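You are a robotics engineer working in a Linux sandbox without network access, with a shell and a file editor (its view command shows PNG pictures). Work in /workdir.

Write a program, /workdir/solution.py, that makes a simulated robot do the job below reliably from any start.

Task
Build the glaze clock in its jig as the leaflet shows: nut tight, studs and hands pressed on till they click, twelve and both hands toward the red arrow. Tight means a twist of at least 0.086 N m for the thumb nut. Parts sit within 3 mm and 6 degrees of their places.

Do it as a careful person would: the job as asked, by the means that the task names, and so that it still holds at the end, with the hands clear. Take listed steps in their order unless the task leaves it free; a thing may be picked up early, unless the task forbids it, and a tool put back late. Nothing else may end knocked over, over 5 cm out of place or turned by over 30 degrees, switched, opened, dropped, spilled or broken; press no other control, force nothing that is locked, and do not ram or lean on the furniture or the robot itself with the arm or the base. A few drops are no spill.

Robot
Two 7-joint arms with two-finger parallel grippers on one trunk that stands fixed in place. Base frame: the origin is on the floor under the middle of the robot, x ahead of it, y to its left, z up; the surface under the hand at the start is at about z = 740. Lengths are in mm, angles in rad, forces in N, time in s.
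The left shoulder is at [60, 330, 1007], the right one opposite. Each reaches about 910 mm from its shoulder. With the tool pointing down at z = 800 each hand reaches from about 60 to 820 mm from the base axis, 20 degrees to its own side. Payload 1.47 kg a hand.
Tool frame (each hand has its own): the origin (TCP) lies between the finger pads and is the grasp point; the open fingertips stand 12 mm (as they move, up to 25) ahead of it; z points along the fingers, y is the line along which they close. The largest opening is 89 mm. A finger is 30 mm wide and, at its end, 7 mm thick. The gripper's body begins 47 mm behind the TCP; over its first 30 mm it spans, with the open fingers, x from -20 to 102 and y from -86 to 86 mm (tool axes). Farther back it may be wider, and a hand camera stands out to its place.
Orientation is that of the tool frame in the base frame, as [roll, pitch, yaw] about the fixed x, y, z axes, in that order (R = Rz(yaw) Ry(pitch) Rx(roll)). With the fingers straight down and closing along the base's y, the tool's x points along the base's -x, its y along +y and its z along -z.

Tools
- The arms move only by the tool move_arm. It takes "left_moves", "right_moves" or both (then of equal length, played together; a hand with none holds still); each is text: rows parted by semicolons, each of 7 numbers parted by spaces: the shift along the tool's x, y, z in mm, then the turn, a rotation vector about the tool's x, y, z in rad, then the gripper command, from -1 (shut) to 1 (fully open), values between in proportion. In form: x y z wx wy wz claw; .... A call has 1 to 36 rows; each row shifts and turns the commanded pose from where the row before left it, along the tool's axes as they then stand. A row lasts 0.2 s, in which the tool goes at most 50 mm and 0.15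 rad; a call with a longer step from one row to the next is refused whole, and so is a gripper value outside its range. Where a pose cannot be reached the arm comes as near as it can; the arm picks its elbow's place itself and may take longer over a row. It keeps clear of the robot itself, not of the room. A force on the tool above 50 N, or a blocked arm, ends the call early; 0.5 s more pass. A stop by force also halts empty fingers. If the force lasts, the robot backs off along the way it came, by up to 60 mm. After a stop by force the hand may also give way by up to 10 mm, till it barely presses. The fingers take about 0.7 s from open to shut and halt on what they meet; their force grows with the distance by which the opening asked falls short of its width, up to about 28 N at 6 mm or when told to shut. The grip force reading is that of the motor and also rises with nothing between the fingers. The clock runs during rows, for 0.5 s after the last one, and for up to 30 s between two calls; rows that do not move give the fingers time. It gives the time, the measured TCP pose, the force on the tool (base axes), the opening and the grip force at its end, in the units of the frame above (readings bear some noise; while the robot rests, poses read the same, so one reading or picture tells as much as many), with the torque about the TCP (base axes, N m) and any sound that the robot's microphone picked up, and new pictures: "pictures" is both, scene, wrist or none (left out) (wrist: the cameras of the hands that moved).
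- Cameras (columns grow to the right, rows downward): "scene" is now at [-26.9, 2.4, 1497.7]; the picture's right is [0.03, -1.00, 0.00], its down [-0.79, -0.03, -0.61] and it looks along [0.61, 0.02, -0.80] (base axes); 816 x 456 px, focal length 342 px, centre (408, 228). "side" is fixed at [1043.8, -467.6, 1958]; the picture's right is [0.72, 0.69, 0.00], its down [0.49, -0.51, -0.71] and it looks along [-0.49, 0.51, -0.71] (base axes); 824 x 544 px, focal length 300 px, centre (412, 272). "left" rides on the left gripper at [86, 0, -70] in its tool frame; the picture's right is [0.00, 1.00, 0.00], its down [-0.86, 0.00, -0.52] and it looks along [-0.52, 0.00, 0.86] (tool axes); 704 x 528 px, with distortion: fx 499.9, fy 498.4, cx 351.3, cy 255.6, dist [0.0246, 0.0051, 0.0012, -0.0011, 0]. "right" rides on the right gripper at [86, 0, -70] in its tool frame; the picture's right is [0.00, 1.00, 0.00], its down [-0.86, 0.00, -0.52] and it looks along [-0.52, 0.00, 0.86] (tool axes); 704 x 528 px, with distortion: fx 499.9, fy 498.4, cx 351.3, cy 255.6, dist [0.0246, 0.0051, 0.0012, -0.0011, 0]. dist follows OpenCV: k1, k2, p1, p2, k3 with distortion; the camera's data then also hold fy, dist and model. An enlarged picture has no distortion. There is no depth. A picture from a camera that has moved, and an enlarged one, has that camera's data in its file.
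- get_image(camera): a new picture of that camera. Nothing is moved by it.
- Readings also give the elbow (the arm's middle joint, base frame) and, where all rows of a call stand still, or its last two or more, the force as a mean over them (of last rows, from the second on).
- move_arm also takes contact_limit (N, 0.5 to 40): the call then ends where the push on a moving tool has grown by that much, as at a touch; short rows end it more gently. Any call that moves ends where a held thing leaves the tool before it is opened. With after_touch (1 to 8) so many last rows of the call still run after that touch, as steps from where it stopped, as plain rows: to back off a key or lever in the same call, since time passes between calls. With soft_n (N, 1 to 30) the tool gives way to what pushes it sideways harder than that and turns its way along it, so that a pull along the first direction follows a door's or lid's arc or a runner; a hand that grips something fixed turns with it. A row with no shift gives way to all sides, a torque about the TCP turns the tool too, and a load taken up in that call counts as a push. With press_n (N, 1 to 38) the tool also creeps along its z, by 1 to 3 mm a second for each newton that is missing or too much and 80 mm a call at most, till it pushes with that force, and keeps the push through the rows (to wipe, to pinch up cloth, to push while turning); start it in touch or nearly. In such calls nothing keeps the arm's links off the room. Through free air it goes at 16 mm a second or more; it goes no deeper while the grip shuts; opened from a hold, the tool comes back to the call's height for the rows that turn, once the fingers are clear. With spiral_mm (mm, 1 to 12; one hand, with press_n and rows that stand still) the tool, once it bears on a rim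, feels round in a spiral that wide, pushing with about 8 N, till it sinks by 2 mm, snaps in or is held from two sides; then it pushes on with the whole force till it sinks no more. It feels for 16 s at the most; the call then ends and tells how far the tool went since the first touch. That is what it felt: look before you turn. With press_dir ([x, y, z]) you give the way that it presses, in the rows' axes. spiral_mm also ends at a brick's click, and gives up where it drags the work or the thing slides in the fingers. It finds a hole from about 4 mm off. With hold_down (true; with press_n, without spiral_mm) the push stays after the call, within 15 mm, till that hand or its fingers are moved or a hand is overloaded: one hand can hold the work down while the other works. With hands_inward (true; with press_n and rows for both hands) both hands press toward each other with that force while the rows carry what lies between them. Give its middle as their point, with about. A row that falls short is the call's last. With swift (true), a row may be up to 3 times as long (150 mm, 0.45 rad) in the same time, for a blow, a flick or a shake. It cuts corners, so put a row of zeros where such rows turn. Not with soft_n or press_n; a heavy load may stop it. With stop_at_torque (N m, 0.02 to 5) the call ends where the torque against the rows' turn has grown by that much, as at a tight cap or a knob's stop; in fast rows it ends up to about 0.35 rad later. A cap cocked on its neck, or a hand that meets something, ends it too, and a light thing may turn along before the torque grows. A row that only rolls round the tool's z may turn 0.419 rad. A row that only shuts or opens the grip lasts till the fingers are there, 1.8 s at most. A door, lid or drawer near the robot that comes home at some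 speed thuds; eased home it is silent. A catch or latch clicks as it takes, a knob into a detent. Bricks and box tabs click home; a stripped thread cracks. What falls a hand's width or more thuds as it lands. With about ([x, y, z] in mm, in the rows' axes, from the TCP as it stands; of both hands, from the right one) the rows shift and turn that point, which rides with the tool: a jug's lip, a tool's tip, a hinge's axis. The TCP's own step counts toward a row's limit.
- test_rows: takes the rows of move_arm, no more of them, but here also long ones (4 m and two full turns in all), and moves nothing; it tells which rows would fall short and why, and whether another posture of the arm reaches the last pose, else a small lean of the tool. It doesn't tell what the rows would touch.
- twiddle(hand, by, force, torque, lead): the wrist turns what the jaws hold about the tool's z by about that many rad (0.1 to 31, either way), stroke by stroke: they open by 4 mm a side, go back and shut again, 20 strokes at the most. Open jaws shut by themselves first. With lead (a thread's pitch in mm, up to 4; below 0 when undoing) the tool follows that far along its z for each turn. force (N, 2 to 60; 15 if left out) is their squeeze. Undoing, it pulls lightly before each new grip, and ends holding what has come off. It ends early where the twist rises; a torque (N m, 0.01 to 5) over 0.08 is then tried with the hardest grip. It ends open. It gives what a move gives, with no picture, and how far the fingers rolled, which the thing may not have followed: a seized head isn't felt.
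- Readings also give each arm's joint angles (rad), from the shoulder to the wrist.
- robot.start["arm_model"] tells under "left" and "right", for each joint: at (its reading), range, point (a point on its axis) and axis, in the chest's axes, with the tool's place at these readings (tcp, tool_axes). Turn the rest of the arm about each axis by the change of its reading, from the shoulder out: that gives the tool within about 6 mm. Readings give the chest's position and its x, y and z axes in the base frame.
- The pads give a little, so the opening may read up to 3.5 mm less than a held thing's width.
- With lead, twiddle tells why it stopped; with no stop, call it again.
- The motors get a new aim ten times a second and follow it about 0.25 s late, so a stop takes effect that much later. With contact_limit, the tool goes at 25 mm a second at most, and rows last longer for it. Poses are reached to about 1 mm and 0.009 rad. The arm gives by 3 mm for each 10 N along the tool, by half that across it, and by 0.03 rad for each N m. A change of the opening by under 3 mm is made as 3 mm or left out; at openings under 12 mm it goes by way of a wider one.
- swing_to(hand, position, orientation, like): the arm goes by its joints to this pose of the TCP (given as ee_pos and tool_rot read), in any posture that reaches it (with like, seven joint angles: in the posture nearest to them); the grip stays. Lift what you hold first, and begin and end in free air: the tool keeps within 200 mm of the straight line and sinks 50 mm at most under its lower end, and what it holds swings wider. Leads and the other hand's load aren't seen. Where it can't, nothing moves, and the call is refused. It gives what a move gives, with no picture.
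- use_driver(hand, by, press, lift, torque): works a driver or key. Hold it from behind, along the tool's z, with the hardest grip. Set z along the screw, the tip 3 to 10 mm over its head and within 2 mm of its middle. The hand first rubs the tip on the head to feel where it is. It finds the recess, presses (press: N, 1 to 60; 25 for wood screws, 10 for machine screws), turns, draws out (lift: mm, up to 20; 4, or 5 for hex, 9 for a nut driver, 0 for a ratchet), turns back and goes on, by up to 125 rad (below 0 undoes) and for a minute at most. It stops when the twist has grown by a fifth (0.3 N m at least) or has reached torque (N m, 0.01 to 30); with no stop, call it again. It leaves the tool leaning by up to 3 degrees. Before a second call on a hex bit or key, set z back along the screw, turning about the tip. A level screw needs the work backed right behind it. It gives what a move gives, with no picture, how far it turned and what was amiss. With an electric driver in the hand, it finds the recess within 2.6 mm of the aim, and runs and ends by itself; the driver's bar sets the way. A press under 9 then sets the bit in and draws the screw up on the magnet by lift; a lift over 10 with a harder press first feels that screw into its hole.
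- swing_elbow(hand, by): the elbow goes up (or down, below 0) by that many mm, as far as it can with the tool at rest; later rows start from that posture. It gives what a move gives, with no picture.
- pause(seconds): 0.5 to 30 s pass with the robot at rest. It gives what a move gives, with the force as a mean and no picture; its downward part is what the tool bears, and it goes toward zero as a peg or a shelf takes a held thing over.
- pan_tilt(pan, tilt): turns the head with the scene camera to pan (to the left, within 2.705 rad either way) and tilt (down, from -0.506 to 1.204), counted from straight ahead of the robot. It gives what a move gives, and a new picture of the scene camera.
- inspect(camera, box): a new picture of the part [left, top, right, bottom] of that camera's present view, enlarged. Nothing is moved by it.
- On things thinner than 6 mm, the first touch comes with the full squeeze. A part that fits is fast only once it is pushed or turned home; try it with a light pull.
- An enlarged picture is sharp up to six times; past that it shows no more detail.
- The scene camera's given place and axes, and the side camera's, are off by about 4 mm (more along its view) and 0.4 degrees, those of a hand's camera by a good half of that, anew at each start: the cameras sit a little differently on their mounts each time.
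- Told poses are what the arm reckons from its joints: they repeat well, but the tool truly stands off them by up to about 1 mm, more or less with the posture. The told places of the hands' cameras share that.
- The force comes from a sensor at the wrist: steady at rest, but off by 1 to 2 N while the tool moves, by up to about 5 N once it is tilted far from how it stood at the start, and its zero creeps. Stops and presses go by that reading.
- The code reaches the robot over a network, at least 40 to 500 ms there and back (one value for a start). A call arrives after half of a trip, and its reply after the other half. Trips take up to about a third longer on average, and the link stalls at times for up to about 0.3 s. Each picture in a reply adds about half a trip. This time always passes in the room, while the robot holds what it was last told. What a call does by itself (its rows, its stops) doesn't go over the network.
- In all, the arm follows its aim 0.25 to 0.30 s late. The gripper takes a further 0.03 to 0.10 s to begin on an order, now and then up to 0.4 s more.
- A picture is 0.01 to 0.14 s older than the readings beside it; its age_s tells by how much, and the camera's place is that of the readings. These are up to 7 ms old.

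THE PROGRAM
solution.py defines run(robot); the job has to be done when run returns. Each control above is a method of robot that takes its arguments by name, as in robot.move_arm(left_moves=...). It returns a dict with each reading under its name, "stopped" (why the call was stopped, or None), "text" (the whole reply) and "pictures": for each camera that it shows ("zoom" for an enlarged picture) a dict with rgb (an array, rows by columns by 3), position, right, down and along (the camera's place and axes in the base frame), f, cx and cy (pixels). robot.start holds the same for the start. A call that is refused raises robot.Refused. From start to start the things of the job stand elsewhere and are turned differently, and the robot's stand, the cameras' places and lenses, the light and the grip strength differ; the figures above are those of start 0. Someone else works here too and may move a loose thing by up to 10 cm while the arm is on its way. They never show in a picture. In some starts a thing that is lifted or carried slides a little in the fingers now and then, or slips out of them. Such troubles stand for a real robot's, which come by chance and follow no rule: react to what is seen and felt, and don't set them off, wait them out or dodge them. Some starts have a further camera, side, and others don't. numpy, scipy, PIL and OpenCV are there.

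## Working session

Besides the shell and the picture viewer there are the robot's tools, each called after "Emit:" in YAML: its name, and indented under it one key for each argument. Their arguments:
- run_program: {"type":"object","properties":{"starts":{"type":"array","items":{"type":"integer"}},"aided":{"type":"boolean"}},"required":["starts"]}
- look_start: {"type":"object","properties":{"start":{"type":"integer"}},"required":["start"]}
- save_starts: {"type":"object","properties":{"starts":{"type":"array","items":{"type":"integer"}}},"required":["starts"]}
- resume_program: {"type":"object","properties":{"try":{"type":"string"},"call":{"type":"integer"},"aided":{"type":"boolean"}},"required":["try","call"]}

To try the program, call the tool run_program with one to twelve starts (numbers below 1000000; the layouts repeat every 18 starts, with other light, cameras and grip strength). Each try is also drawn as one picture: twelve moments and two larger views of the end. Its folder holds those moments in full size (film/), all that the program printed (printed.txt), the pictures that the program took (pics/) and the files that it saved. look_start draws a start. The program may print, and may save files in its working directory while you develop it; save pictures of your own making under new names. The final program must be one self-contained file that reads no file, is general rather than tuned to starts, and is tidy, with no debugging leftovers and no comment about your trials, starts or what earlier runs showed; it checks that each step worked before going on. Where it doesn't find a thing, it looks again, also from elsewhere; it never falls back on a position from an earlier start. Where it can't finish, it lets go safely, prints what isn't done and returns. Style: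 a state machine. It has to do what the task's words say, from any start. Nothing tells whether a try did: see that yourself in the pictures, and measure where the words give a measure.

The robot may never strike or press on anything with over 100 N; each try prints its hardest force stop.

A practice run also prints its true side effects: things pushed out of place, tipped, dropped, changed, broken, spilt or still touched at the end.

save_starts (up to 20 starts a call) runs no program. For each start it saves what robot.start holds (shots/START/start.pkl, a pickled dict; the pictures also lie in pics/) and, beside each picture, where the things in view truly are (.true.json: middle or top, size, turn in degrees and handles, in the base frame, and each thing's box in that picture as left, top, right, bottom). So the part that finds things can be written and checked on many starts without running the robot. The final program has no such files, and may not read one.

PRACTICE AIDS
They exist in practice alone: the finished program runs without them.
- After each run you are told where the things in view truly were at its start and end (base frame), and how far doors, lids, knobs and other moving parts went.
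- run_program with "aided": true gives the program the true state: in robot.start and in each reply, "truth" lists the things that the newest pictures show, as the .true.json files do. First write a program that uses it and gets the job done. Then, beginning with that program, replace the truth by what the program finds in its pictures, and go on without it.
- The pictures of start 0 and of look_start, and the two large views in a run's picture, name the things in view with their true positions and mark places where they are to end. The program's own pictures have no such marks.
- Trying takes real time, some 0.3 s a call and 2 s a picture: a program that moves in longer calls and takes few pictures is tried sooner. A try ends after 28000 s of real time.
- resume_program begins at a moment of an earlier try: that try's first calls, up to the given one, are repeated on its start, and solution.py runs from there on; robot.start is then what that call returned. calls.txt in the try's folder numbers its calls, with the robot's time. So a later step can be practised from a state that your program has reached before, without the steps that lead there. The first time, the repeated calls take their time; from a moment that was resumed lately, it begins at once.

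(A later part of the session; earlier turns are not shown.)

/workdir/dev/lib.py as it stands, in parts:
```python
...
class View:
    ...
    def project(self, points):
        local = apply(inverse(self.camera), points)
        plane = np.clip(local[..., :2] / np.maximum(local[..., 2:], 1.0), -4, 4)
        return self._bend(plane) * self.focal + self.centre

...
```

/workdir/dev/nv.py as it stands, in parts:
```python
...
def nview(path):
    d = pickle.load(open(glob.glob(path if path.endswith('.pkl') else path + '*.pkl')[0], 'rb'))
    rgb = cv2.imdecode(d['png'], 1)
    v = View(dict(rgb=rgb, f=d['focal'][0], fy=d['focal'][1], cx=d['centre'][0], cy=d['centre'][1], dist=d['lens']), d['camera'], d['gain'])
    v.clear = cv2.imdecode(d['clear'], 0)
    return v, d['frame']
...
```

Emit:
run_program:
  starts: [64,65,70,71,72,73,74,75,76,77,78,79]

```text
start 64: the program ran to its end; ended at 1185 s after 566 calls; force stops 0; side effects: none; picture: runs/019_start64/film.png
truly, at the start (base frame, mm): clock movement middle [397.0, 52.0, 765.0], turned 63.0 degrees; clock face middle [538.0, 371.0, 750.0], turned 33.0 degrees; brass washer middle [420.0, -118.0, 759.0], turned -87.0 degrees; thumb nut middle [422.0, -164.0, 762.0], turned -87.0 degrees; hour stud middle [651.0, 137.0, 750.0], turned -119.0 degrees; hour stud middle [687.0, 35.0, 748.0], turned -20.0 degrees; hour stud middle [718.0, -153.0, 748.0], turned 86.0 degrees; hour stud middle [696.0, -28.0, 748.0], turned -36.0 degrees; hour stud middle [430.0, 165.0, 748.0], turned 147.0 degrees; hour stud middle [700.0, 22.0, 748.0], turned 153.0 degrees; hour stud middle [705.0, -119.0, 748.0], turned 16.0 degrees; hour stud middle [533.0, -76.0, 748.0], turned -4.0 degrees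; hour stud middle [512.0, 152.0, 748.0], turned -31.0 degrees; hour stud middle [507.0, -346.0, 748.0], turned -61.0 degrees; hour stud middle [570.0, -341.0, 748.0], turned -155.0 degrees; hour stud middle [476.0, -315.0, 748.0], turned -95.0 degrees
truly, at the end (base frame, mm): clock movement middle [574.0, 50.0, 777.0], turned -89.0 degrees; clock face middle [564.0, 49.0, 778.0], turned -89.0 degrees; brass washer middle [565.0, 49.0, 775.0], turned -80.0 degrees; thumb nut middle [565.0, 50.0, 780.0], turned -91.0 degrees; hour stud middle [396.0, 233.0, 748.0], turned -37.0 degrees; hour stud middle [403.0, 41.0, 748.0], turned 60.0 degrees; hour stud middle [718.0, -153.0, 748.0], turned 86.0 degrees; hour stud middle [696.0, -28.0, 748.0], turned -36.0 degrees; hour stud middle [430.0, 165.0, 748.0], turned 147.0 degrees; hour stud middle [395.0, -25.0, 748.0], turned 73.0 degrees; hour stud middle [705.0, -119.0, 748.0], turned 16.0 degrees; hour stud middle [533.0, -76.0, 748.0], turned -4.0 degrees; hour stud middle [397.0, 106.0, 748.0], turned -32.0 degrees; hour stud middle [507.0, -346.0, 748.0], turned -61.0 degrees; hour stud middle [570.0, -341.0, 748.0], turned -155.0 degrees; hour stud middle [476.0, -315.0, 748.0], turned -95.0 degrees
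Not fitted: red stud, orange stud, yellow stud, green stud, teal stud, blue stud, purple stud, pink stud, white stud, tan stud, brown stud, black stud, hour hand, minute hand; it took too many tries.

start 65: the program ran to its end; ended at 1557 s after 854 calls; force stops 0; side effects: none; picture: runs/019_start65/film.png
truly, at the start (base frame, mm): clock movement middle [339.0, 83.0, 765.0], turned 180.0 degrees; clock face middle [467.0, 293.0, 750.0], turned 97.0 degrees; brass washer middle [425.0, -126.0, 759.0], turned -90.0 degrees; thumb nut middle [425.0, -172.0, 762.0], turned -90.0 degrees; hour stud middle [493.0, -34.0, 750.0], turned -116.0 degrees; hour stud middle [532.0, -396.0, 748.0], turned -94.0 degrees; hour stud middle [373.0, -72.0, 748.0], turned 19.0 degrees; hour stud middle [323.0, -175.0, 748.0], turned -64.0 degrees; hour stud middle [384.0, -31.0, 748.0], turned -26.0 degrees; hour stud middle [563.0, -71.0, 748.0], turned -31.0 degrees; hour stud middle [634.0, -363.0, 748.0], turned -28.0 degrees; hour stud middle [435.0, -36.0, 750.0], turned 68.0 degrees; hour stud middle [480.0, -376.0, 748.0], turned 166.0 degrees; hour stud middle [393.0, 89.0, 748.0], turned 171.0 degrees; hour stud middle [497.0, -332.0, 748.0], turned 150.0 degrees; hour stud middle [399.0, -310.0, 748.0], turned -167.0 degrees
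truly, at the end (base frame, mm): clock movement middle [524.0, 50.0, 777.0], turned -90.0 degrees; clock face middle [515.0, 50.0, 778.0], turned -91.0 degrees; brass washer middle [515.0, 50.0, 775.0], turned -52.0 degrees; thumb nut middle [515.0, 50.0, 780.0], turned -83.0 degrees; hour stud middle [576.0, 49.0, 779.0], turned 79.0 degrees; hour stud middle [567.0, 18.0, 779.0], turned 49.0 degrees; hour stud middle [544.0, -4.0, 779.0], turned 53.0 degrees; hour stud middle [514.0, -11.0, 779.0], turned -9.0 degrees; hour stud middle [483.0, -2.0, 779.0], turned -42.0 degrees; hour stud middle [461.0, 21.0, 779.0], turned 106.0 degrees; hour stud middle [454.0, 51.0, 779.0], turned 77.0 degrees; hour stud middle [463.0, 82.0, 779.0], turned 57.0 degrees; hour stud middle [486.0, 103.0, 779.0], turned 35.0 degrees; hour stud middle [516.0, 111.0, 779.0], turned 41.0 degrees; hour stud middle [546.0, 103.0, 779.0], turned 174.0 degrees; hour stud middle [569.0, 79.0, 779.0], turned -71.0 degrees
The clock is built.

start 70: the program ran to its end; ended at 1447 s after 600 calls; force stops 0; side effects: none; picture: runs/019_start70/film.png
truly, at the start (base frame, mm): clock movement middle [407.0, 18.0, 765.0], turned -102.0 degrees; clock face middle [469.0, 234.0, 750.0], turned 14.0 degrees; brass washer middle [472.0, -178.0, 759.0], turned -92.0 degrees; thumb nut middle [471.0, -224.0, 762.0], turned -92.0 degrees; hour stud middle [674.0, -382.0, 748.0], turned -43.0 degrees; hour stud middle [420.0, -74.0, 748.0], turned 8.0 degrees; hour stud middle [418.0, -97.0, 748.0], turned 142.0 degrees; hour stud middle [579.0, -413.0, 748.0], turned -118.0 degrees; hour stud middle [421.0, -365.0, 748.0], turned 8.0 degrees; hour stud middle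 [591.0, -84.0, 750.0], turned -96.0 degrees; hour stud middle [615.0, -85.0, 748.0], turned 101.0 degrees; hour stud middle [370.0, -61.0, 748.0], turned 147.0 degrees; hour stud middle [525.0, -138.0, 748.0], turned -111.0 degrees; hour stud middle [549.0, -104.0, 748.0], turned -142.0 degrees; hour stud middle [361.0, -251.0, 748.0], turned -69.0 degrees; hour stud middle [662.0, -130.0, 750.0], turned -167.0 degrees
truly, at the end (base frame, mm): clock movement middle [550.0, -19.0, 784.0], turned -66.0 degrees; clock face middle [542.0, -23.0, 785.0], turned -67.0 degrees; brass washer middle [542.0, -23.0, 782.0], turned -58.0 degrees; thumb nut middle [542.0, -23.0, 787.0], turned -63.0 degrees; hour stud middle [598.0, 1.0, 786.0], turned 119.0 degrees; hour stud middle [602.0, -31.0, 786.0], turned 77.0 degrees; hour stud middle [590.0, -60.0, 786.0], turned 40.0 degrees; hour stud middle [565.0, -79.0, 786.0], turned 34.0 degrees; hour stud middle [534.0, -84.0, 786.0], turned -13.0 degrees; hour stud middle [400.0, -128.0, 749.0], turned -30.0 degrees; hour stud middle [616.0, -85.0, 748.0], turned 103.0 degrees; hour stud middle [370.0, -61.0, 748.0], turned 147.0 degrees; hour stud middle [525.0, -138.0, 748.0], turned -111.0 degrees; hour stud middle [405.0, 6.0, 748.0], turned -142.0 degrees; hour stud middle [361.0, -251.0, 748.0], turned -69.0 degrees; hour stud middle [662.0, -130.0, 750.0], turned -167.0 degrees
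Not fitted: blue stud, purple stud, pink stud, white stud, tan stud, brown stud, black stud, hour hand, minute hand; swing_to was refused: it found no way there; nothing moved.

start 71: the program ran to its end; ended at 1746 s after 883 calls; force stops 0; side effects: none; picture: runs/019_start71/film.png
truly, at the start (base frame, mm): clock movement middle [357.0, 70.0, 765.0], turned -70.0 degrees; clock face middle [437.0, 328.0, 750.0], turned -141.0 degrees; brass washer middle [425.0, -76.0, 759.0], turned -90.0 degrees; thumb nut middle [425.0, -122.0, 762.0], turned -90.0 degrees; hour stud middle [446.0, -295.0, 750.0], turned -4.0 degrees; hour stud middle [523.0, 10.0, 748.0], turned 105.0 degrees; hour stud middle [635.0, -1.0, 748.0], turned 31.0 degrees; hour stud middle [423.0, -6.0, 748.0], turned -72.0 degrees; hour stud middle [305.0, -167.0, 748.0], turned -118.0 degrees; hour stud middle [475.0, -295.0, 748.0], turned -121.0 degrees; hour stud middle [642.0, -274.0, 748.0], turned 140.0 degrees; hour stud middle [464.0, -15.0, 748.0], turned 48.0 degrees; hour stud middle [628.0, -188.0, 748.0], turned 163.0 degrees; hour stud middle [394.0, 113.0, 748.0], turned -19.0 degrees; hour stud middle [325.0, -115.0, 748.0], turned -148.0 degrees; hour stud middle [291.0, -26.0, 748.0], turned -39.0 degrees
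truly, at the end (base frame, mm): clock movement middle [525.0, 100.0, 777.0], turned -90.0 degrees; clock face middle [516.0, 100.0, 778.0], turned -90.0 degrees; brass washer middle [515.0, 100.0, 775.0], turned -84.0 degrees; thumb nut middle [516.0, 100.0, 780.0], turned -92.0 degrees; hour stud middle [577.0, 101.0, 779.0], turned -171.0 degrees; hour stud middle [569.0, 70.0, 779.0], turned 108.0 degrees; hour stud middle [547.0, 48.0, 779.0], turned 38.0 degrees; hour stud middle [516.0, 39.0, 779.0], turned 9.0 degrees; hour stud middle [486.0, 47.0, 779.0], turned -42.0 degrees; hour stud middle [463.0, 69.0, 779.0], turned 76.0 degrees; hour stud middle [455.0, 100.0, 779.0], turned 78.0 degrees; hour stud middle [463.0, 130.0, 779.0], turned 33.0 degrees; hour stud middle [485.0, 153.0, 779.0], turned 21.0 degrees; hour stud middle [515.0, 161.0, 779.0], turned -43.0 degrees; hour stud middle [546.0, 153.0, 779.0], turned 180.0 degrees; hour stud middle [568.0, 131.0, 779.0], turned 73.0 degrees
The clock is built.

start 72: the program ran to its end; ended at 1329 s after 685 calls; force stops 0; side effects: none; picture: runs/019_start72/film.png
truly, at the start (base frame, mm): clock movement middle [555.0, 107.0, 765.0], turned -121.0 degrees; clock face middle [586.0, 340.0, 750.0], turned 55.0 degrees; brass washer middle [530.0, -213.0, 759.0], turned -95.0 degrees; thumb nut middle [526.0, -259.0, 762.0], turned -95.0 degrees; hour stud middle [678.0, 97.0, 748.0], turned -52.0 degrees; hour stud middle [735.0, -367.0, 748.0], turned -39.0 degrees; hour stud middle [738.0, -327.0, 748.0], turned -161.0 degrees; hour stud middle [684.0, -369.0, 748.0], turned -144.0 degrees; hour stud middle [468.0, 98.0, 748.0], turned -19.0 degrees; hour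 stud middle [570.0, -415.0, 748.0], turned 82.0 degrees; hour stud middle [648.0, -429.0, 748.0], turned -56.0 degrees; hour stud middle [546.0, -136.0, 748.0], turned -74.0 degrees; hour stud middle [493.0, -29.0, 748.0], turned 150.0 degrees; hour stud middle [405.0, -320.0, 748.0], turned 147.0 degrees; hour stud middle [771.0, -129.0, 748.0], turned 87.0 degrees; hour stud middle [524.0, -107.0, 748.0], turned 59.0 degrees
truly, at the end (base frame, mm): clock movement middle [624.0, 0.0, 777.0], turned -89.0 degrees; clock face middle [615.0, -1.0, 778.0], turned -90.0 degrees; brass washer middle [615.0, 0.0, 775.0], turned -80.0 degrees; thumb nut middle [615.0, 0.0, 780.0], turned -83.0 degrees; hour stud middle [676.0, -1.0, 779.0], turned 49.0 degrees; hour stud middle [668.0, -31.0, 779.0], turned 30.0 degrees; hour stud middle [646.0, -54.0, 779.0], turned 42.0 degrees; hour stud middle [615.0, -62.0, 779.0], turned -12.0 degrees; hour stud middle [585.0, -53.0, 779.0], turned -36.0 degrees; hour stud middle [562.0, -31.0, 779.0], turned 131.0 degrees; hour stud middle [554.0, -1.0, 779.0], turned 82.0 degrees; hour stud middle [562.0, 30.0, 779.0], turned 55.0 degrees; hour stud middle [585.0, 52.0, 779.0], turned -109.0 degrees; hour stud middle [615.0, 60.0, 779.0], turned 10.0 degrees; hour stud middle [646.0, 52.0, 779.0], turned 143.0 degrees; hour stud middle [668.0, 30.0, 779.0], turned 91.0 degrees
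The clock is built.

start 73: the program ran to its end; ended at 1440 s after 760 calls; force stops 0; side effects: none; picture: runs/019_start73/film.png
truly, at the start (base frame, mm): clock movement middle [508.0, 308.0, 765.0], turned -69.0 degrees; clock face middle [699.0, 441.0, 750.0], turned -73.0 degrees; brass washer middle [575.0, -73.0, 759.0], turned -92.0 degrees; thumb nut middle [573.0, -119.0, 762.0], turned -92.0 degrees; hour stud middle [592.0, -35.0, 748.0], turned -36.0 degrees; hour stud middle [811.0, -116.0, 748.0], turned 131.0 degrees; hour stud middle [721.0, -362.0, 748.0], turned -49.0 degrees; hour stud middle [640.0, -258.0, 748.0], turned 96.0 degrees; hour stud middle [675.0, 0.0, 748.0], turned 47.0 degrees; hour stud middle [522.0, -97.0, 748.0], turned -45.0 degrees; hour stud middle [692.0, -300.0, 748.0], turned 14.0 degrees; hour stud middle [792.0, 102.0, 748.0], turned 50.0 degrees; hour stud middle [512.0, 60.0, 748.0], turned -96.0 degrees; hour stud middle [759.0, -295.0, 748.0], turned -82.0 degrees; hour stud middle [623.0, 193.0, 751.0], turned -69.0 degrees; hour stud middle [814.0, 95.0, 748.0], turned -164.0 degrees
truly, at the end (base frame, mm): clock movement middle [674.0, 100.0, 777.0], turned -89.0 degrees; clock face middle [666.0, 100.0, 778.0], turned -91.0 degrees; brass washer middle [666.0, 100.0, 775.0], turned -117.0 degrees; thumb nut middle [665.0, 100.0, 780.0], turned -100.0 degrees; hour stud middle [727.0, 99.0, 779.0], turned 76.0 degrees; hour stud middle [718.0, 68.0, 779.0], turned 48.0 degrees; hour stud middle [695.0, 47.0, 779.0], turned 14.0 degrees; hour stud middle [665.0, 39.0, 779.0], turned -24.0 degrees; hour stud middle [634.0, 48.0, 779.0], turned 136.0 degrees; hour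 stud middle [613.0, 71.0, 779.0], turned 126.0 degrees; hour stud middle [605.0, 102.0, 779.0], turned 94.0 degrees; hour stud middle [614.0, 132.0, 779.0], turned 100.0 degrees; hour stud middle [637.0, 154.0, 779.0], turned 17.0 degrees; hour stud middle [668.0, 161.0, 779.0], turned 11.0 degrees; hour stud middle [698.0, 152.0, 779.0], turned -64.0 degrees; hour stud middle [720.0, 129.0, 779.0], turned 154.0 degrees
The clock is built.

start 74: the program ran to its end; ended at 1287 s after 709 calls; force stops 0; side effects: none; picture: runs/019_start74/film.png
truly, at the start (base frame, mm): clock movement middle [328.0, 127.0, 765.0], turned -12.0 degrees; clock face middle [506.0, 310.0, 750.0], turned 7.0 degrees; brass washer middle [353.0, -102.0, 759.0], turned -92.0 degrees; thumb nut middle [351.0, -148.0, 762.0], turned -92.0 degrees; hour stud middle [303.0, -156.0, 748.0], turned -15.0 degrees; hour stud middle [583.0, 50.0, 750.0], turned 22.0 degrees; hour stud middle [473.0, -37.0, 748.0], turned 60.0 degrees; hour stud middle [620.0, -294.0, 748.0], turned 94.0 degrees; hour stud middle [439.0, -71.0, 748.0], turned 27.0 degrees; hour stud middle [567.0, -234.0, 748.0], turned -124.0 degrees; hour stud middle [321.0, -38.0, 748.0], turned 4.0 degrees; hour stud middle [306.0, -183.0, 748.0], turned 39.0 degrees; hour stud middle [567.0, -78.0, 748.0], turned -141.0 degrees; hour stud middle [307.0, -371.0, 748.0], turned -86.0 degrees; hour stud middle [306.0, -80.0, 748.0], turned 91.0 degrees; hour stud middle [307.0, 34.0, 748.0], turned -110.0 degrees
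truly, at the end (base frame, mm): clock movement middle [474.0, 50.0, 777.0], turned -89.0 degrees; clock face middle [465.0, 50.0, 778.0], turned -91.0 degrees; brass washer middle [465.0, 50.0, 775.0], turned -91.0 degrees; thumb nut middle [465.0, 50.0, 780.0], turned -92.0 degrees; hour stud middle [526.0, 49.0, 779.0], turned 84.0 degrees; hour stud middle [517.0, 19.0, 779.0], turned -136.0 degrees; hour stud middle [495.0, -3.0, 779.0], turned -18.0 degrees; hour stud middle [464.0, -11.0, 779.0], turned -24.0 degrees; hour stud middle [434.0, -2.0, 779.0], turned -164.0 degrees; hour stud middle [412.0, 21.0, 779.0], turned 116.0 degrees; hour stud middle [404.0, 51.0, 779.0], turned 77.0 degrees; hour stud middle [413.0, 82.0, 779.0], turned 48.0 degrees; hour stud middle [435.0, 104.0, 779.0], turned 7.0 degrees; hour stud middle [466.0, 111.0, 779.0], turned -8.0 degrees; hour stud middle [496.0, 103.0, 779.0], turned 129.0 degrees; hour stud middle [518.0, 80.0, 779.0], turned 114.0 degrees
The clock is built.

start 75: the program ran to its end; ended at 1245 s after 654 calls; force stops 0; side effects: none; picture: runs/019_start75/film.png
truly, at the start (base frame, mm): clock movement middle [395.0, 215.0, 765.0], turned 12.0 degrees; clock face middle [582.0, 185.0, 750.0], turned -99.0 degrees; brass washer middle [475.0, -176.0, 759.0], turned -90.0 degrees; thumb nut middle [475.0, -222.0, 762.0], turned -90.0 degrees; hour stud middle [617.0, -452.0, 748.0], turned 44.0 degrees; hour stud middle [350.0, -374.0, 748.0], turned 147.0 degrees; hour stud middle [563.0, -379.0, 748.0], turned 60.0 degrees; hour stud middle [697.0, -3.0, 748.0], turned 139.0 degrees; hour stud middle [555.0, -208.0, 748.0], turned -145.0 degrees; hour stud middle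 [660.0, -429.0, 748.0], turned -28.0 degrees; hour stud middle [417.0, -364.0, 748.0], turned -26.0 degrees; hour stud middle [385.0, -179.0, 748.0], turned 17.0 degrees; hour stud middle [433.0, -124.0, 748.0], turned 137.0 degrees; hour stud middle [488.0, -110.0, 748.0], turned 24.0 degrees; hour stud middle [722.0, -252.0, 748.0], turned 106.0 degrees; hour stud middle [372.0, -106.0, 748.0], turned -29.0 degrees
truly, at the end (base frame, mm): clock movement middle [573.0, -1.0, 777.0], turned -90.0 degrees; clock face middle [564.0, -1.0, 778.0], turned -91.0 degrees; brass washer middle [565.0, -1.0, 775.0], turned -78.0 degrees; thumb nut middle [564.0, -1.0, 780.0], turned -79.0 degrees; hour stud middle [625.0, -2.0, 779.0], turned 79.0 degrees; hour stud middle [617.0, -33.0, 779.0], turned 72.0 degrees; hour stud middle [594.0, -55.0, 779.0], turned 15.0 degrees; hour stud middle [563.0, -62.0, 779.0], turned -28.0 degrees; hour stud middle [533.0, -54.0, 779.0], turned -132.0 degrees; hour stud middle [511.0, -31.0, 779.0], turned 108.0 degrees; hour stud middle [503.0, -1.0, 779.0], turned 79.0 degrees; hour stud middle [512.0, 30.0, 779.0], turned 35.0 degrees; hour stud middle [534.0, 52.0, 779.0], turned 19.0 degrees; hour stud middle [565.0, 60.0, 779.0], turned -8.0 degrees; hour stud middle [595.0, 51.0, 779.0], turned 120.0 degrees; hour stud middle [617.0, 28.0, 779.0], turned 105.0 degrees
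The clock is built.

start 76: the program ran to its end; ended at 1318 s after 741 calls; force stops 0; side effects: none; picture: runs/019_start76/film.png
truly, at the start (base frame, mm): clock movement middle [503.0, 33.0, 765.0], turned 4.0 degrees; clock face middle [591.0, 429.0, 750.0], turned -152.0 degrees; brass washer middle [561.0, -94.0, 759.0], turned -90.0 degrees; thumb nut middle [561.0, -140.0, 762.0], turned -90.0 degrees; hour stud middle [445.0, -109.0, 748.0], turned -112.0 degrees; hour stud middle [672.0, -340.0, 748.0], turned 45.0 degrees; hour stud middle [606.0, -278.0, 748.0], turned 110.0 degrees; hour stud middle [794.0, 45.0, 748.0], turned -123.0 degrees; hour stud middle [494.0, -59.0, 748.0], turned -63.0 degrees; hour stud middle [664.0, -87.0, 750.0], turned 163.0 degrees; hour stud middle [625.0, -3.0, 748.0], turned 58.0 degrees; hour stud middle [768.0, -54.0, 748.0], turned -152.0 degrees; hour stud middle [602.0, 227.0, 748.0], turned 162.0 degrees; hour stud middle [785.0, -172.0, 748.0], turned -155.0 degrees; hour stud middle [818.0, -217.0, 748.0], turned 91.0 degrees; hour stud middle [708.0, -2.0, 748.0], turned 11.0 degrees
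truly, at the end (base frame, mm): clock movement middle [674.0, 100.0, 777.0], turned -89.0 degrees; clock face middle [666.0, 99.0, 778.0], turned -89.0 degrees; brass washer middle [665.0, 100.0, 775.0], turned -69.0 degrees; thumb nut middle [665.0, 100.0, 780.0], turned -86.0 degrees; hour stud middle [727.0, 100.0, 779.0], turned 80.0 degrees; hour stud middle [719.0, 70.0, 779.0], turned 61.0 degrees; hour stud middle [697.0, 47.0, 779.0], turned 24.0 degrees; hour stud middle [667.0, 38.0, 779.0], turned 158.0 degrees; hour stud middle [636.0, 46.0, 779.0], turned 162.0 degrees; hour stud middle [613.0, 68.0, 779.0], turned -49.0 degrees; hour stud middle [605.0, 98.0, 779.0], turned 98.0 degrees; hour stud middle [612.0, 129.0, 779.0], turned 31.0 degrees; hour stud middle [634.0, 152.0, 779.0], turned 23.0 degrees; hour stud middle [665.0, 160.0, 779.0], turned 41.0 degrees; hour stud middle [695.0, 153.0, 779.0], turned 143.0 degrees; hour stud middle [718.0, 131.0, 779.0], turned -49.0 degrees
The clock is built.

start 77: the program ran to its end; ended at 1439 s after 718 calls; force stops 0; side effects: none; picture: runs/019_start77/film.png
truly, at the start (base frame, mm): clock movement middle [450.0, -47.0, 765.0], turned -120.0 degrees; clock face middle [613.0, 150.0, 750.0], turned -175.0 degrees; brass washer middle [525.0, -226.0, 759.0], turned -90.0 degrees; thumb nut middle [525.0, -272.0, 762.0], turned -90.0 degrees; hour stud middle [622.0, -454.0, 748.0], turned -109.0 degrees; hour stud middle [606.0, -281.0, 748.0], turned 82.0 degrees; hour stud middle [447.0, -99.0, 748.0], turned 64.0 degrees; hour stud middle [459.0, -319.0, 748.0], turned -26.0 degrees; hour stud middle [737.0, -66.0, 748.0], turned 175.0 degrees; hour stud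 middle [551.0, -418.0, 748.0], turned 97.0 degrees; hour stud middle [614.0, -149.0, 748.0], turned 154.0 degrees; hour stud middle [467.0, -204.0, 748.0], turned 31.0 degrees; hour stud middle [437.0, 40.0, 748.0], turned 162.0 degrees; hour stud middle [450.0, -232.0, 748.0], turned 99.0 degrees; hour stud middle [725.0, -178.0, 748.0], turned -158.0 degrees; hour stud middle [454.0, -263.0, 748.0], turned -23.0 degrees
truly, at the end (base frame, mm): clock movement middle [624.0, -50.0, 777.0], turned -88.0 degrees; clock face middle [616.0, -49.0, 778.0], turned -89.0 degrees; brass washer middle [615.0, -50.0, 775.0], turned -75.0 degrees; thumb nut middle [615.0, -50.0, 780.0], turned -83.0 degrees; hour stud middle [677.0, -48.0, 779.0], turned -105.0 degrees; hour stud middle [669.0, -79.0, 779.0], turned 47.0 degrees; hour stud middle [647.0, -102.0, 779.0], turned -140.0 degrees; hour stud middle [617.0, -110.0, 779.0], turned 7.0 degrees; hour stud middle [586.0, -103.0, 779.0], turned -95.0 degrees; hour stud middle [564.0, -81.0, 779.0], turned -70.0 degrees; hour stud middle [555.0, -51.0, 779.0], turned 84.0 degrees; hour stud middle [562.0, -20.0, 779.0], turned -178.0 degrees; hour stud middle [584.0, 3.0, 779.0], turned 37.0 degrees; hour stud middle [614.0, 11.0, 779.0], turned -11.0 degrees; hour stud middle [645.0, 4.0, 779.0], turned -59.0 degrees; hour stud middle [668.0, -18.0, 779.0], turned -88.0 degrees
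The clock is built.

start 78: the program ran to its end; ended at 55 s after 49 calls; force stops 0; side effects: none; picture: runs/019_start78/film.png
truly, at the start (base frame, mm): clock movement middle [301.0, 191.0, 765.0], turned 142.0 degrees; clock face middle [453.0, 262.0, 750.0], turned -178.0 degrees; brass washer middle [389.0, -135.0, 759.0], turned -88.0 degrees; thumb nut middle [390.0, -181.0, 762.0], turned -88.0 degrees; hour stud middle [282.0, 53.0, 748.0], turned 162.0 degrees; hour stud middle [246.0, -99.0, 748.0], turned 82.0 degrees; hour stud middle [344.0, -199.0, 748.0], turned -45.0 degrees; hour stud middle [624.0, 43.0, 748.0], turned -53.0 degrees; hour stud middle [358.0, -125.0, 748.0], turned 46.0 degrees; hour stud middle [305.0, -25.0, 748.0], turned 41.0 degrees; hour stud middle [560.0, -396.0, 748.0], turned 14.0 degrees; hour stud middle [533.0, -333.0, 748.0], turned -90.0 degrees; hour stud middle [328.0, 67.0, 749.0], turned 163.0 degrees; hour stud middle [441.0, -371.0, 748.0], turned -167.0 degrees; hour stud middle [572.0, -43.0, 748.0], turned -67.0 degrees; hour stud middle [403.0, -82.0, 748.0], turned -31.0 degrees
truly, at the end (base frame, mm): clock movement middle [279.0, 280.0, 765.0], turned 141.0 degrees; clock face middle [453.0, 262.0, 750.0], turned -178.0 degrees; brass washer middle [389.0, -135.0, 759.0], turned -88.0 degrees; thumb nut middle [390.0, -181.0, 762.0], turned -88.0 degrees; hour stud middle [282.0, 53.0, 748.0], turned 162.0 degrees; hour stud middle [246.0, -99.0, 748.0], turned 82.0 degrees; hour stud middle [344.0, -199.0, 748.0], turned -45.0 degrees; hour stud middle [624.0, 43.0, 748.0], turned -53.0 degrees; hour stud middle [358.0, -125.0, 748.0], turned 46.0 degrees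; hour stud middle [305.0, -25.0, 748.0], turned 41.0 degrees; hour stud middle [560.0, -396.0, 748.0], turned 14.0 degrees; hour stud middle [533.0, -333.0, 748.0], turned -90.0 degrees; hour stud middle [328.0, 67.0, 749.0], turned 163.0 degrees; hour stud middle [441.0, -371.0, 748.0], turned -167.0 degrees; hour stud middle [572.0, -43.0, 748.0], turned -67.0 degrees; hour stud middle [403.0, -82.0, 748.0], turned -31.0 degrees
Not fitted: movement, face, washer, nut, red stud, orange stud, yellow stud, green stud, teal stud, blue stud, purple stud, pink stud, white stud, tan stud, brown stud, black stud, hour hand, minute hand; no hand can get at the movement.

start 79: the program ran to its end; ended at 1792 s after 897 calls; force stops 0; side effects: none; picture: runs/019_start79/film.png
truly, at the start (base frame, mm): clock movement middle [419.0, 205.0, 765.0], turned -30.0 degrees; clock face middle [569.0, 314.0, 750.0], turned -2.0 degrees; brass washer middle [398.0, -156.0, 759.0], turned -90.0 degrees; thumb nut middle [398.0, -202.0, 762.0], turned -90.0 degrees; hour stud middle [366.0, 9.0, 748.0], turned 10.0 degrees; hour stud middle [592.0, -35.0, 750.0], turned 97.0 degrees; hour stud middle [353.0, -320.0, 748.0], turned 20.0 degrees; hour stud middle [462.0, -55.0, 748.0], turned -137.0 degrees; hour stud middle [383.0, 119.0, 748.0], turned 171.0 degrees; hour stud middle [348.0, -93.0, 748.0], turned -71.0 degrees; hour stud middle [646.0, -364.0, 748.0], turned -36.0 degrees; hour stud middle [649.0, -59.0, 748.0], turned -6.0 degrees; hour stud middle [311.0, 143.0, 748.0], turned 97.0 degrees; hour stud middle [349.0, -216.0, 748.0], turned 41.0 degrees; hour stud middle [421.0, -35.0, 749.0], turned -115.0 degrees; hour stud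 middle [410.0, -120.0, 748.0], turned 140.0 degrees
truly, at the end (base frame, mm): clock movement middle [524.0, 50.0, 777.0], turned -88.0 degrees; clock face middle [515.0, 50.0, 778.0], turned -90.0 degrees; brass washer middle [514.0, 50.0, 775.0], turned -76.0 degrees; thumb nut middle [515.0, 50.0, 780.0], turned -83.0 degrees; hour stud middle [576.0, 50.0, 779.0], turned 85.0 degrees; hour stud middle [568.0, 20.0, 779.0], turned 52.0 degrees; hour stud middle [546.0, -3.0, 779.0], turned 21.0 degrees; hour stud middle [516.0, -11.0, 779.0], turned -12.0 degrees; hour stud middle [485.0, -3.0, 779.0], turned -47.0 degrees; hour stud middle [463.0, 19.0, 779.0], turned 107.0 degrees; hour stud middle [454.0, 49.0, 779.0], turned 98.0 degrees; hour stud middle [462.0, 80.0, 779.0], turned 68.0 degrees; hour stud middle [484.0, 102.0, 779.0], turned 30.0 degrees; hour stud middle [515.0, 111.0, 779.0], turned 50.0 degrees; hour stud middle [377.0, 193.0, 748.0], turned -177.0 degrees; hour stud middle [410.0, -120.0, 748.0], turned 140.0 degrees
Not fitted: brown stud, black stud, hour hand, minute hand; the tan stud is no longer where it was.
```

```bash
cd /workdir; python dev/sum.py 019 12 | cut -c1-150
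```

```text
019_start64 t=1185.3 shifts=29 rubs=2 faceyaw=[-0.003]..[0.007] hands=[]
019_start65 t=1557.4 shifts=13 rubs=3 faceyaw=[-0.004]..[-0.021] hands=['[-0.021, -0.005, -0.007]']
  L203 t191.2 SET_ON face: ow 2 (left hand): the held thing left the tool; the commanded pose is now the measured one
  L204 t191.2 SET_ON face: the left arm was stopped in row 2 (left hand): the held thing left the tool; the commanded pose is now the 
  L349 t453.0 SEARCH red stud
  L435 t531.0 SEARCH red stud
  L1283 t1413.8 PRESS_HOME black stud: heard: pop
  L1300 t1422.3 PUSH_HOME red stud
  L1324 t1438.1 PUSH_HOME brown stud
  L1348 t1457.2 PUSH_HOME black stud
019_start70 t=1446.6 shifts=13 rubs=2 faceyaw=[0.004]..[-0.0] hands=[]
  L110 t101.3 TAKE_STUD blue stud: the fingers met something beside the blue stud
  L134 t136.6 TAKE_STUD blue stud: the fingers met something beside the blue stud
  L146 t144.7 SEARCH blue stud
  L225 t207.3 LOCATE blue stud: the blue stud does not show from near
  L245 t233.6 TAKE_STUD purple stud: the fingers met something beside the purple stud
  L265 t259.3 TAKE_STUD purple stud: the fingers met something beside the purple stud
  L285 t283.5 TAKE_STUD purple stud: the fingers met something beside the purple stud
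  L764 t1009.0 SEARCH blue stud
  L816 t1074.8 TAKE_STUD blue stud: the blue stud is no longer where it was
  L832 t1104.2 TAKE_STUD blue stud: the blue stud is no longer where it was
  L856 t1144.6 TAKE_STUD blue stud: the right arm fell short of its goal
  L879 t1185.2 TAKE_STUD blue stud: the fingers met something beside the blue stud
019_start71 t=1745.8 shifts=22 rubs=10 faceyaw=[0.003]..[0.007] hands=['[0.007, -0.003, -0.011]']
  L137 t114.7 SEARCH white stud
019_start72 t=1329.0 shifts=7 rubs=3 faceyaw=[0.0]..[-0.001] hands=['[-0.001, -0.006, -0.005]']
  L316 t449.0 TAKE_STUD orange stud: the orange stud is no longer where it was
019_start73 t=1439.8 shifts=11 rubs=2 faceyaw=[-0.014]..[-0.025] hands=['[-0.025, 0.001, -0.004]']
  L61 t36.8 TAKE_LARGE_PART movement: the movement is no longer where it was
019_start74 t=1286.8 shifts=11 rubs=1 faceyaw=[-0.002]..[-0.015] hands=['[-0.015, 0.004, -0.008]']
  L533 t666.6 TAKE_STUD teal stud: the teal stud is no longer where it was
019_start75 t=1244.5 shifts=4 rubs=5 faceyaw=[0.004]..[-0.013] hands=['[-0.013, 0.002, 0.005]']
  L56 t32.8 TAKE_LARGE_PART movement: the movement is no longer where it was
019_start76 t=1317.6 shifts=9 rubs=4 faceyaw=[0.004]..[0.017] hands=['[0.017, -0.003, -0.01]']
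019_start77 t=1438.4 shifts=9 rubs=5 faceyaw=[-0.003]..[0.025] hands=['[0.025, -0.004, -0.006]']
  L64 t27.3 TAKE_LARGE_PART movement: the movement is no longer where it was
019_start78 t=55.3 shifts=0 rubs=0 faceyaw=[]..[] hands=[]
  L54 t29.4 TAKE_LARGE_PART movement: the movement is no longer where it was
  L63 t33.5 TAKE_LARGE_PART movement: no hand can get at the movement
  L72 t36.3 TAKE_LARGE_PART movement: no hand can get at the movement
  L81 t38.5 TAKE_LARGE_PART movement: no hand can get at the movement
  L90 t40.8 TAKE_LARGE_PART movement: no hand can get at the movement
  L99 t43.0 TAKE_LARGE_PART movement: no hand can get at the movement
  L108 t45.1 TAKE_LARGE_PART movement: no hand can get at the movement
  L117 t47.5 TAKE_LARGE_PART movement: no hand can get at the movement
  L126 t49.9 TAKE_LARGE_PART movement: no hand can get at the movement
  L135 t52.3 TAKE_LARGE_PART movement: no hand can get at the movement
019_start79 t=1792.0 shifts=33 rubs=5 faceyaw=[-0.004]..[0.009] hands=[]
  L734 t955.0 TAKE_STUD pink stud: the fingers met something beside the pink stud
  L879 t1121.6 TAKE_STUD tan stud: the tan stud is no longer where it was
```

```bash
cd /workdir && sed -n 44,64p runs/019_start78/log.txt | cut -c1-200; echo; sed -n 92,146p runs/019_start70/log.txt | cut -c1-190; ls runs/019_start70 | grep jpg | head -40 | tr '\n' ' '
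```

```text
      saw black stud [401.6 -86.6 748. ] axis [ 0.44  0.9  -0.03] merit 0.94 score 1.68
== NEXT_PART 
== LOCATE movement
   26.2 l move5  p[296.7, 202.2, 869.0] w88.8 F[0.3, 0.2, -0.5] q[0.4, 0.4, 0.8] e71 
n004_located_movement at [306.9 198.  740.4]
== TAKE_LARGE_PART movement
      grip for movement cost 0.8 -> 0.8 room 24.2 left slide 0.0 width 8.0 gap 16 lean 0.00 roll -1.21
   29.4 l move11  p[307.5, 197.4, 814.3] w52.0 F[0.0, -0.2, -0.2] q[0.2, 0.1, 0.6] e17 
n005_take_movement share 0.07/135 at [306.4 198.2 740.4]
      moved by [-0.55  0.25  0.  ]
!! the movement is no longer where it was
== RECOVER movement
   30.5 l move1  p[306.7, 197.6, 854.1] w52.0 F[0.5, 0.2, -0.3] q[0.2, 0.1, 0.8] e22 
== NEXT_PART movement
== LOCATE movement
   33.5 l move10  p[297.5, 203.0, 868.5] w88.8 F[0.2, -0.2, -0.6] q[0.4, 0.4, 0.8] e71 
n006_located_movement at [284.9 287.  739.6]
== TAKE_LARGE_PART movement
      grip for movement none
!! no hand can get at the movement
== RECOVER movement

   71.4 r move10  p[557.8, -96.1, 831.7] w88.9 F[0.0, 0.6, 0.2] q[0.3, -0.3, 0.3] e31 
      saw blue stud [591.5 -80.8 748. ] axis [-0.5  -0.87 -0.03] merit 0.74 score 1.41
      saw purple stud [608.2 -83.9 748. ] axis [ 1.    0.06 -0.03] merit 0.95 score 1.25
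      saw white stud [ 527.8 -140.7  748. ] axis [-0.82  0.57 -0.03] merit 0.95 score 1.34
      saw tan stud [ 544.2 -101.7  748. ] axis [ 0.8  -0.6  -0.03] merit 0.95 score 1.56
      saw black stud [ 659.  -130.4  755.1] axis [ 0.2   0.11 -0.97] merit 0.68 score 1.35
n008_located_blue_stud at [591.5 -80.8 748. ]
== TAKE_STUD blue stud
      grip for blue stud cost 5.9 -> 22.3 room -1.0 right slide 0.0 width 19.3 gap 5 lean 0.52 roll 1.14
      grip for purple stud cost 5.3 -> 34.0 room -3.0 right slide 0.0 width 20.7 gap 5 lean 0.52 roll 1.21
   92.6 r move12  p[589.1, -88.1, 822.1] w52.1 F[0.1, 0.2, 0.1] q[0.9, -0.1, 0.6] e131 
   94.4 r swin {'by': 400} p[589.2, -88.9, 822.6] w52.1 F[0.0, 0.4, 0.2] q[0.5, 0.4, 0.6] e54 right hand out of reach, approached as far as the arm can: row 1
   95.7 r move1  p[588.6, -88.7, 801.7] w52.1 F[-0.1, 0.3, 0.4] q[0.5, 0.4, 0.6] e58 
n009_take_blue_stud share 0.70/70 at [591.2 -80.9 748. ]
      moved by [-0.3  -0.11  0.  ]
   97.5 r move1  p[588.8, -88.9, 802.0] w24.1 F[-0.2, 0.3, 0.3] q[0.5, 0.4, 0.6] e58 
   98.8 r move1  p[588.5, -88.6, 791.4] w24.1 F[-0.1, 0.1, 0.0] q[0.5, 0.5, 0.5] e57 
   101.3 r move7 {'contact_limit': 5.0} p[588.8, -88.5, 777.0] w24.1 F[0.0, 0.3, 1.2] q[0.5, 0.5, 0.5] e60 stopped in row 7 (right hand): the force on the tool changed by as much as was aske
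!! the fingers met something beside the blue stud
== RECOVER blue stud
   102.4 r move1  p[587.3, -88.1, 815.3] w24.1 F[0.3, 0.1, 0.1] q[0.5, 0.5, 0.6] e54 
== NEXT_PART blue stud
== LOCATE blue stud
   105.7 r move12  p[557.5, -96.7, 829.0] w88.9 F[-0.1, 0.4, 0.0] q[-0.1, 0.1, 0.3] e6 
   106.8 r move1  p[557.7, -97.0, 828.7] w88.9 F[-0.1, 0.3, -0.1] q[-0.1, 0.1, 0.3] e6 
   108.0 r move1  p[556.5, -96.9, 827.5] w88.9 F[0.3, 0.6, -0.2] q[-0.1, 0.1, 0.3] e6 
      saw blue stud [591.4 -80.4 752. ] axis [-0.48 -0.75 -0.45] merit 0.74 score 1.43
      saw purple stud [608.6 -83.8 748. ] axis [ 1.   -0.07 -0.03] merit 0.96 score 1.55
      saw white stud [ 527.2 -140.3  748. ] axis [-0.82  0.57 -0.03] merit 0.93 score 1.35
      saw tan stud [ 543.8 -101.   748. ] axis [ 0.8  -0.6  -0.03] merit 0.95 score 1.54
      saw black stud [ 659.  -129.9  755.1] axis [ 0.2   0.11 -0.97] merit 0.73 score 1.42
n010_located_blue_stud at [591.4 -80.4 752. ]
== TAKE_STUD blue stud
      grip for blue stud cost 6.2 -> 21.9 room -0.9 right slide 0.0 width 19.1 gap 5 lean 0.52 roll -2.04
      grip for purple stud cost 5.3 -> 34.8 room -3.1 right slide 0.0 width 20.7 gap 5 lean 0.52 roll 1.09
   130.0 r move18  p[589.1, -87.1, 822.9] w52.1 F[0.5, 0.3, 0.4] q[-0.1, 0.8, 0.8] e15 
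   131.1 r move1  p[589.1, -86.7, 801.7] w52.1 F[0.5, 0.6, 0.5] q[-0.1, 0.9, 0.7] e15 
n011_take_blue_stud share 0.87/71 at [592.2 -80.8 752. ]
      moved by [ 0.82 -0.38  0.  ]
   133.3 r move1  p[588.6, -86.8, 801.3] w24.1 F[0.0, 0.2, 0.1] q[-0.1, 0.9, 0.7] e15 
   134.4 r move1  p[588.6, -88.1, 792.1] w24.1 F[0.5, 0.6, 0.5] q[-0.1, 0.9, 0.7] e16 
   136.6 r move7 {'contact_limit': 5.0} p[588.5, -87.4, 777.9] w24.1 F[-0.1, 0.1, 0.9] q[-0.0, 0.9, 0.7] e15 stopped in row 7 (right hand): the force on the tool changed by as much as was as
!! the fingers met something beside the blue stud
== RECOVER blue stud
   137.9 r move1  p[588.7, -87.4, 818.6] w24.1 F[0.2, 0.3, 0.2] q[-0.1, 0.9, 0.7] e15 
== NEXT_PART blue stud
== LOCATE blue stud
   144.7 r move29  p[594.5, -90.2, 838.7] w88.9 F[0.2, 0.4, 0.1] q[0.2, -0.2, 0.9] e26 
      saw blue stud [591.9 -82.2 748. ] axis [-0.7  -0.71 -0.03] merit 0.57 score 1.23
      saw purple stud [608.6 -84.3 748. ] axis [ 1.   -0.08 -0.03] merit 0.96 score 1.21
      saw white stud [ 527.2 -141.   748. ] axis [-0.82  0.58 -0.03] merit 0.95 score 1.38
      saw tan stud [ 543.9 -101.5  748. ] axis [ 0.79 -0.61 -0.03] merit 0.81 score 1.02
      saw black stud [ 659.  -129.7  755.1] axis [ 0.07  0.29 -0.95] merit 0.85 score 1.18
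n012_not_seen_blue_stud
== SEARCH blue stud
n001_board.jpg n002_board.jpg n003_board.jpg n004_located_movement.jpg n005_take_movement.jpg n006_held_movement.jpg n007_seated_movement.jpg n008_located_blue_stud.jpg n009_take_blue_stud.jpg n010_located_blue_stud.jpg n011_take_blue_stud.jpg n012_not_seen_blue_stud.jpg n013_search_blue_stud.jpg n014_search_blue_stud.jpg n015_search_blue_stud.jpg n016_search_blue_stud.jpg n017_search_blue_stud.jpg n018_search_blue_stud.jpg n019_search_blue_stud.jpg n020_search_blue_stud.jpg n021_search_blue_stud.jpg n022_search_blue_stud.jpg n023_search_blue_stud.jpg n024_not_seen_blue_stud.jpg n025_located_purple_stud.jpg n026_take_purple_stud.jpg n027_located_purple_stud.jpg n028_take_purple_stud.jpg n029_located_purple_stud.jpg n030_take_purple_stud.jpg n031_located_tan_stud.jpg n032_take_tan_stud.jpg n033_located_face.jpg n034_take_face.jpg n035_held_face.jpg n036_seated_face.jpg n037_located_washer.jpg n038_take_washer.jpg n039_held_washer.jpg n040_check_washer.jpg 
```

```bash
cd /workdir && cat dev/nv.py; python - <<'EOF'
import sys; sys.path.insert(0,'dev')
import cv2, numpy as np
from nv import *
d='runs/019_start70/'
ims=[]
for n in ('n008_located_blue_stud','n009_take_blue_stud','n010_located_blue_stud','n011_take_blue_stud','n012_not_seen_blue_stud','n025_located_purple_stud','n026_take_purple_stud','n036_seated_face'):
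    v=nview(d+n+'.pkl'); v=v[0] if isinstance(v,tuple) else v
    px=v.project(np.array([[598,-84,748.]]))[0].astype(int)
    im=cv2.imread(d+n+'.jpg'); im=cv2.copyMakeBorder(im,100,100,100,100,0)
    ims.append(cv2.resize(im[px[1]+10:px[1]+190,px[0]+10:px[0]+190],(380,380),interpolation=cv2.INTER_CUBIC))
cv2.imwrite('/tmp/m.png',np.vstack([np.hstack(ims[:4]),np.hstack(ims[4:])]))
EOF
```

```text
"""Loads the views saved by note()."""
import sys, glob, pickle; sys.path.insert(0, '/workdir/dev')
import lib; from lib import *
lib.note = lambda *a, **k: None
def nview(path):
    d = pickle.load(open(glob.glob(path if path.endswith('.pkl') else path + '*.pkl')[0], 'rb'))
    rgb = cv2.imdecode(d['png'], 1)
    v = View(dict(rgb=rgb, f=d['focal'][0], fy=d['focal'][1], cx=d['centre'][0], cy=d['centre'][1], dist=d['lens']), d['camera'], d['gain'])
    v.clear = cv2.imdecode(d['clear'], 0)
    return v, d['frame']
def crop(view, frame, outline, half=70, zoom=4, centre=None):
    c = view.project(place(frame) if centre is None else centre); x0, y0 = (c - half).astype(int)
    M = np.float32([[zoom, 0, -x0 * zoom + (zoom - 1) / 2], [0, zoom, -y0 * zoom + (zoom - 1) / 2]])
    im = cv2.warpAffine(view.rgb, M, (2 * half * zoom, 2 * half * zoom), flags=cv2.INTER_CUBIC)
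    if outline is not None:
        pts = outline(apply(inverse(frame), place(view.camera)))[0]
        px = view.project(apply(frame, pts))
        for p, ok in zip((px - (x0, y0)) * zoom, view.shows(px)):
            cv2.circle(im, (int(p[0]), int(p[1])), 1, (255, 0, 255) if ok else (0, 255, 255), -1)
    return im
def sheet(ims, cols, path='/tmp/m.png'):
    while len(ims) % cols: ims.append(np.zeros_like(ims[0]))
    cv2.imwrite(path, np.vstack([np.hstack(ims[i:i + cols]) for i in range(0, len(ims), cols)])[..., ::-1])
```

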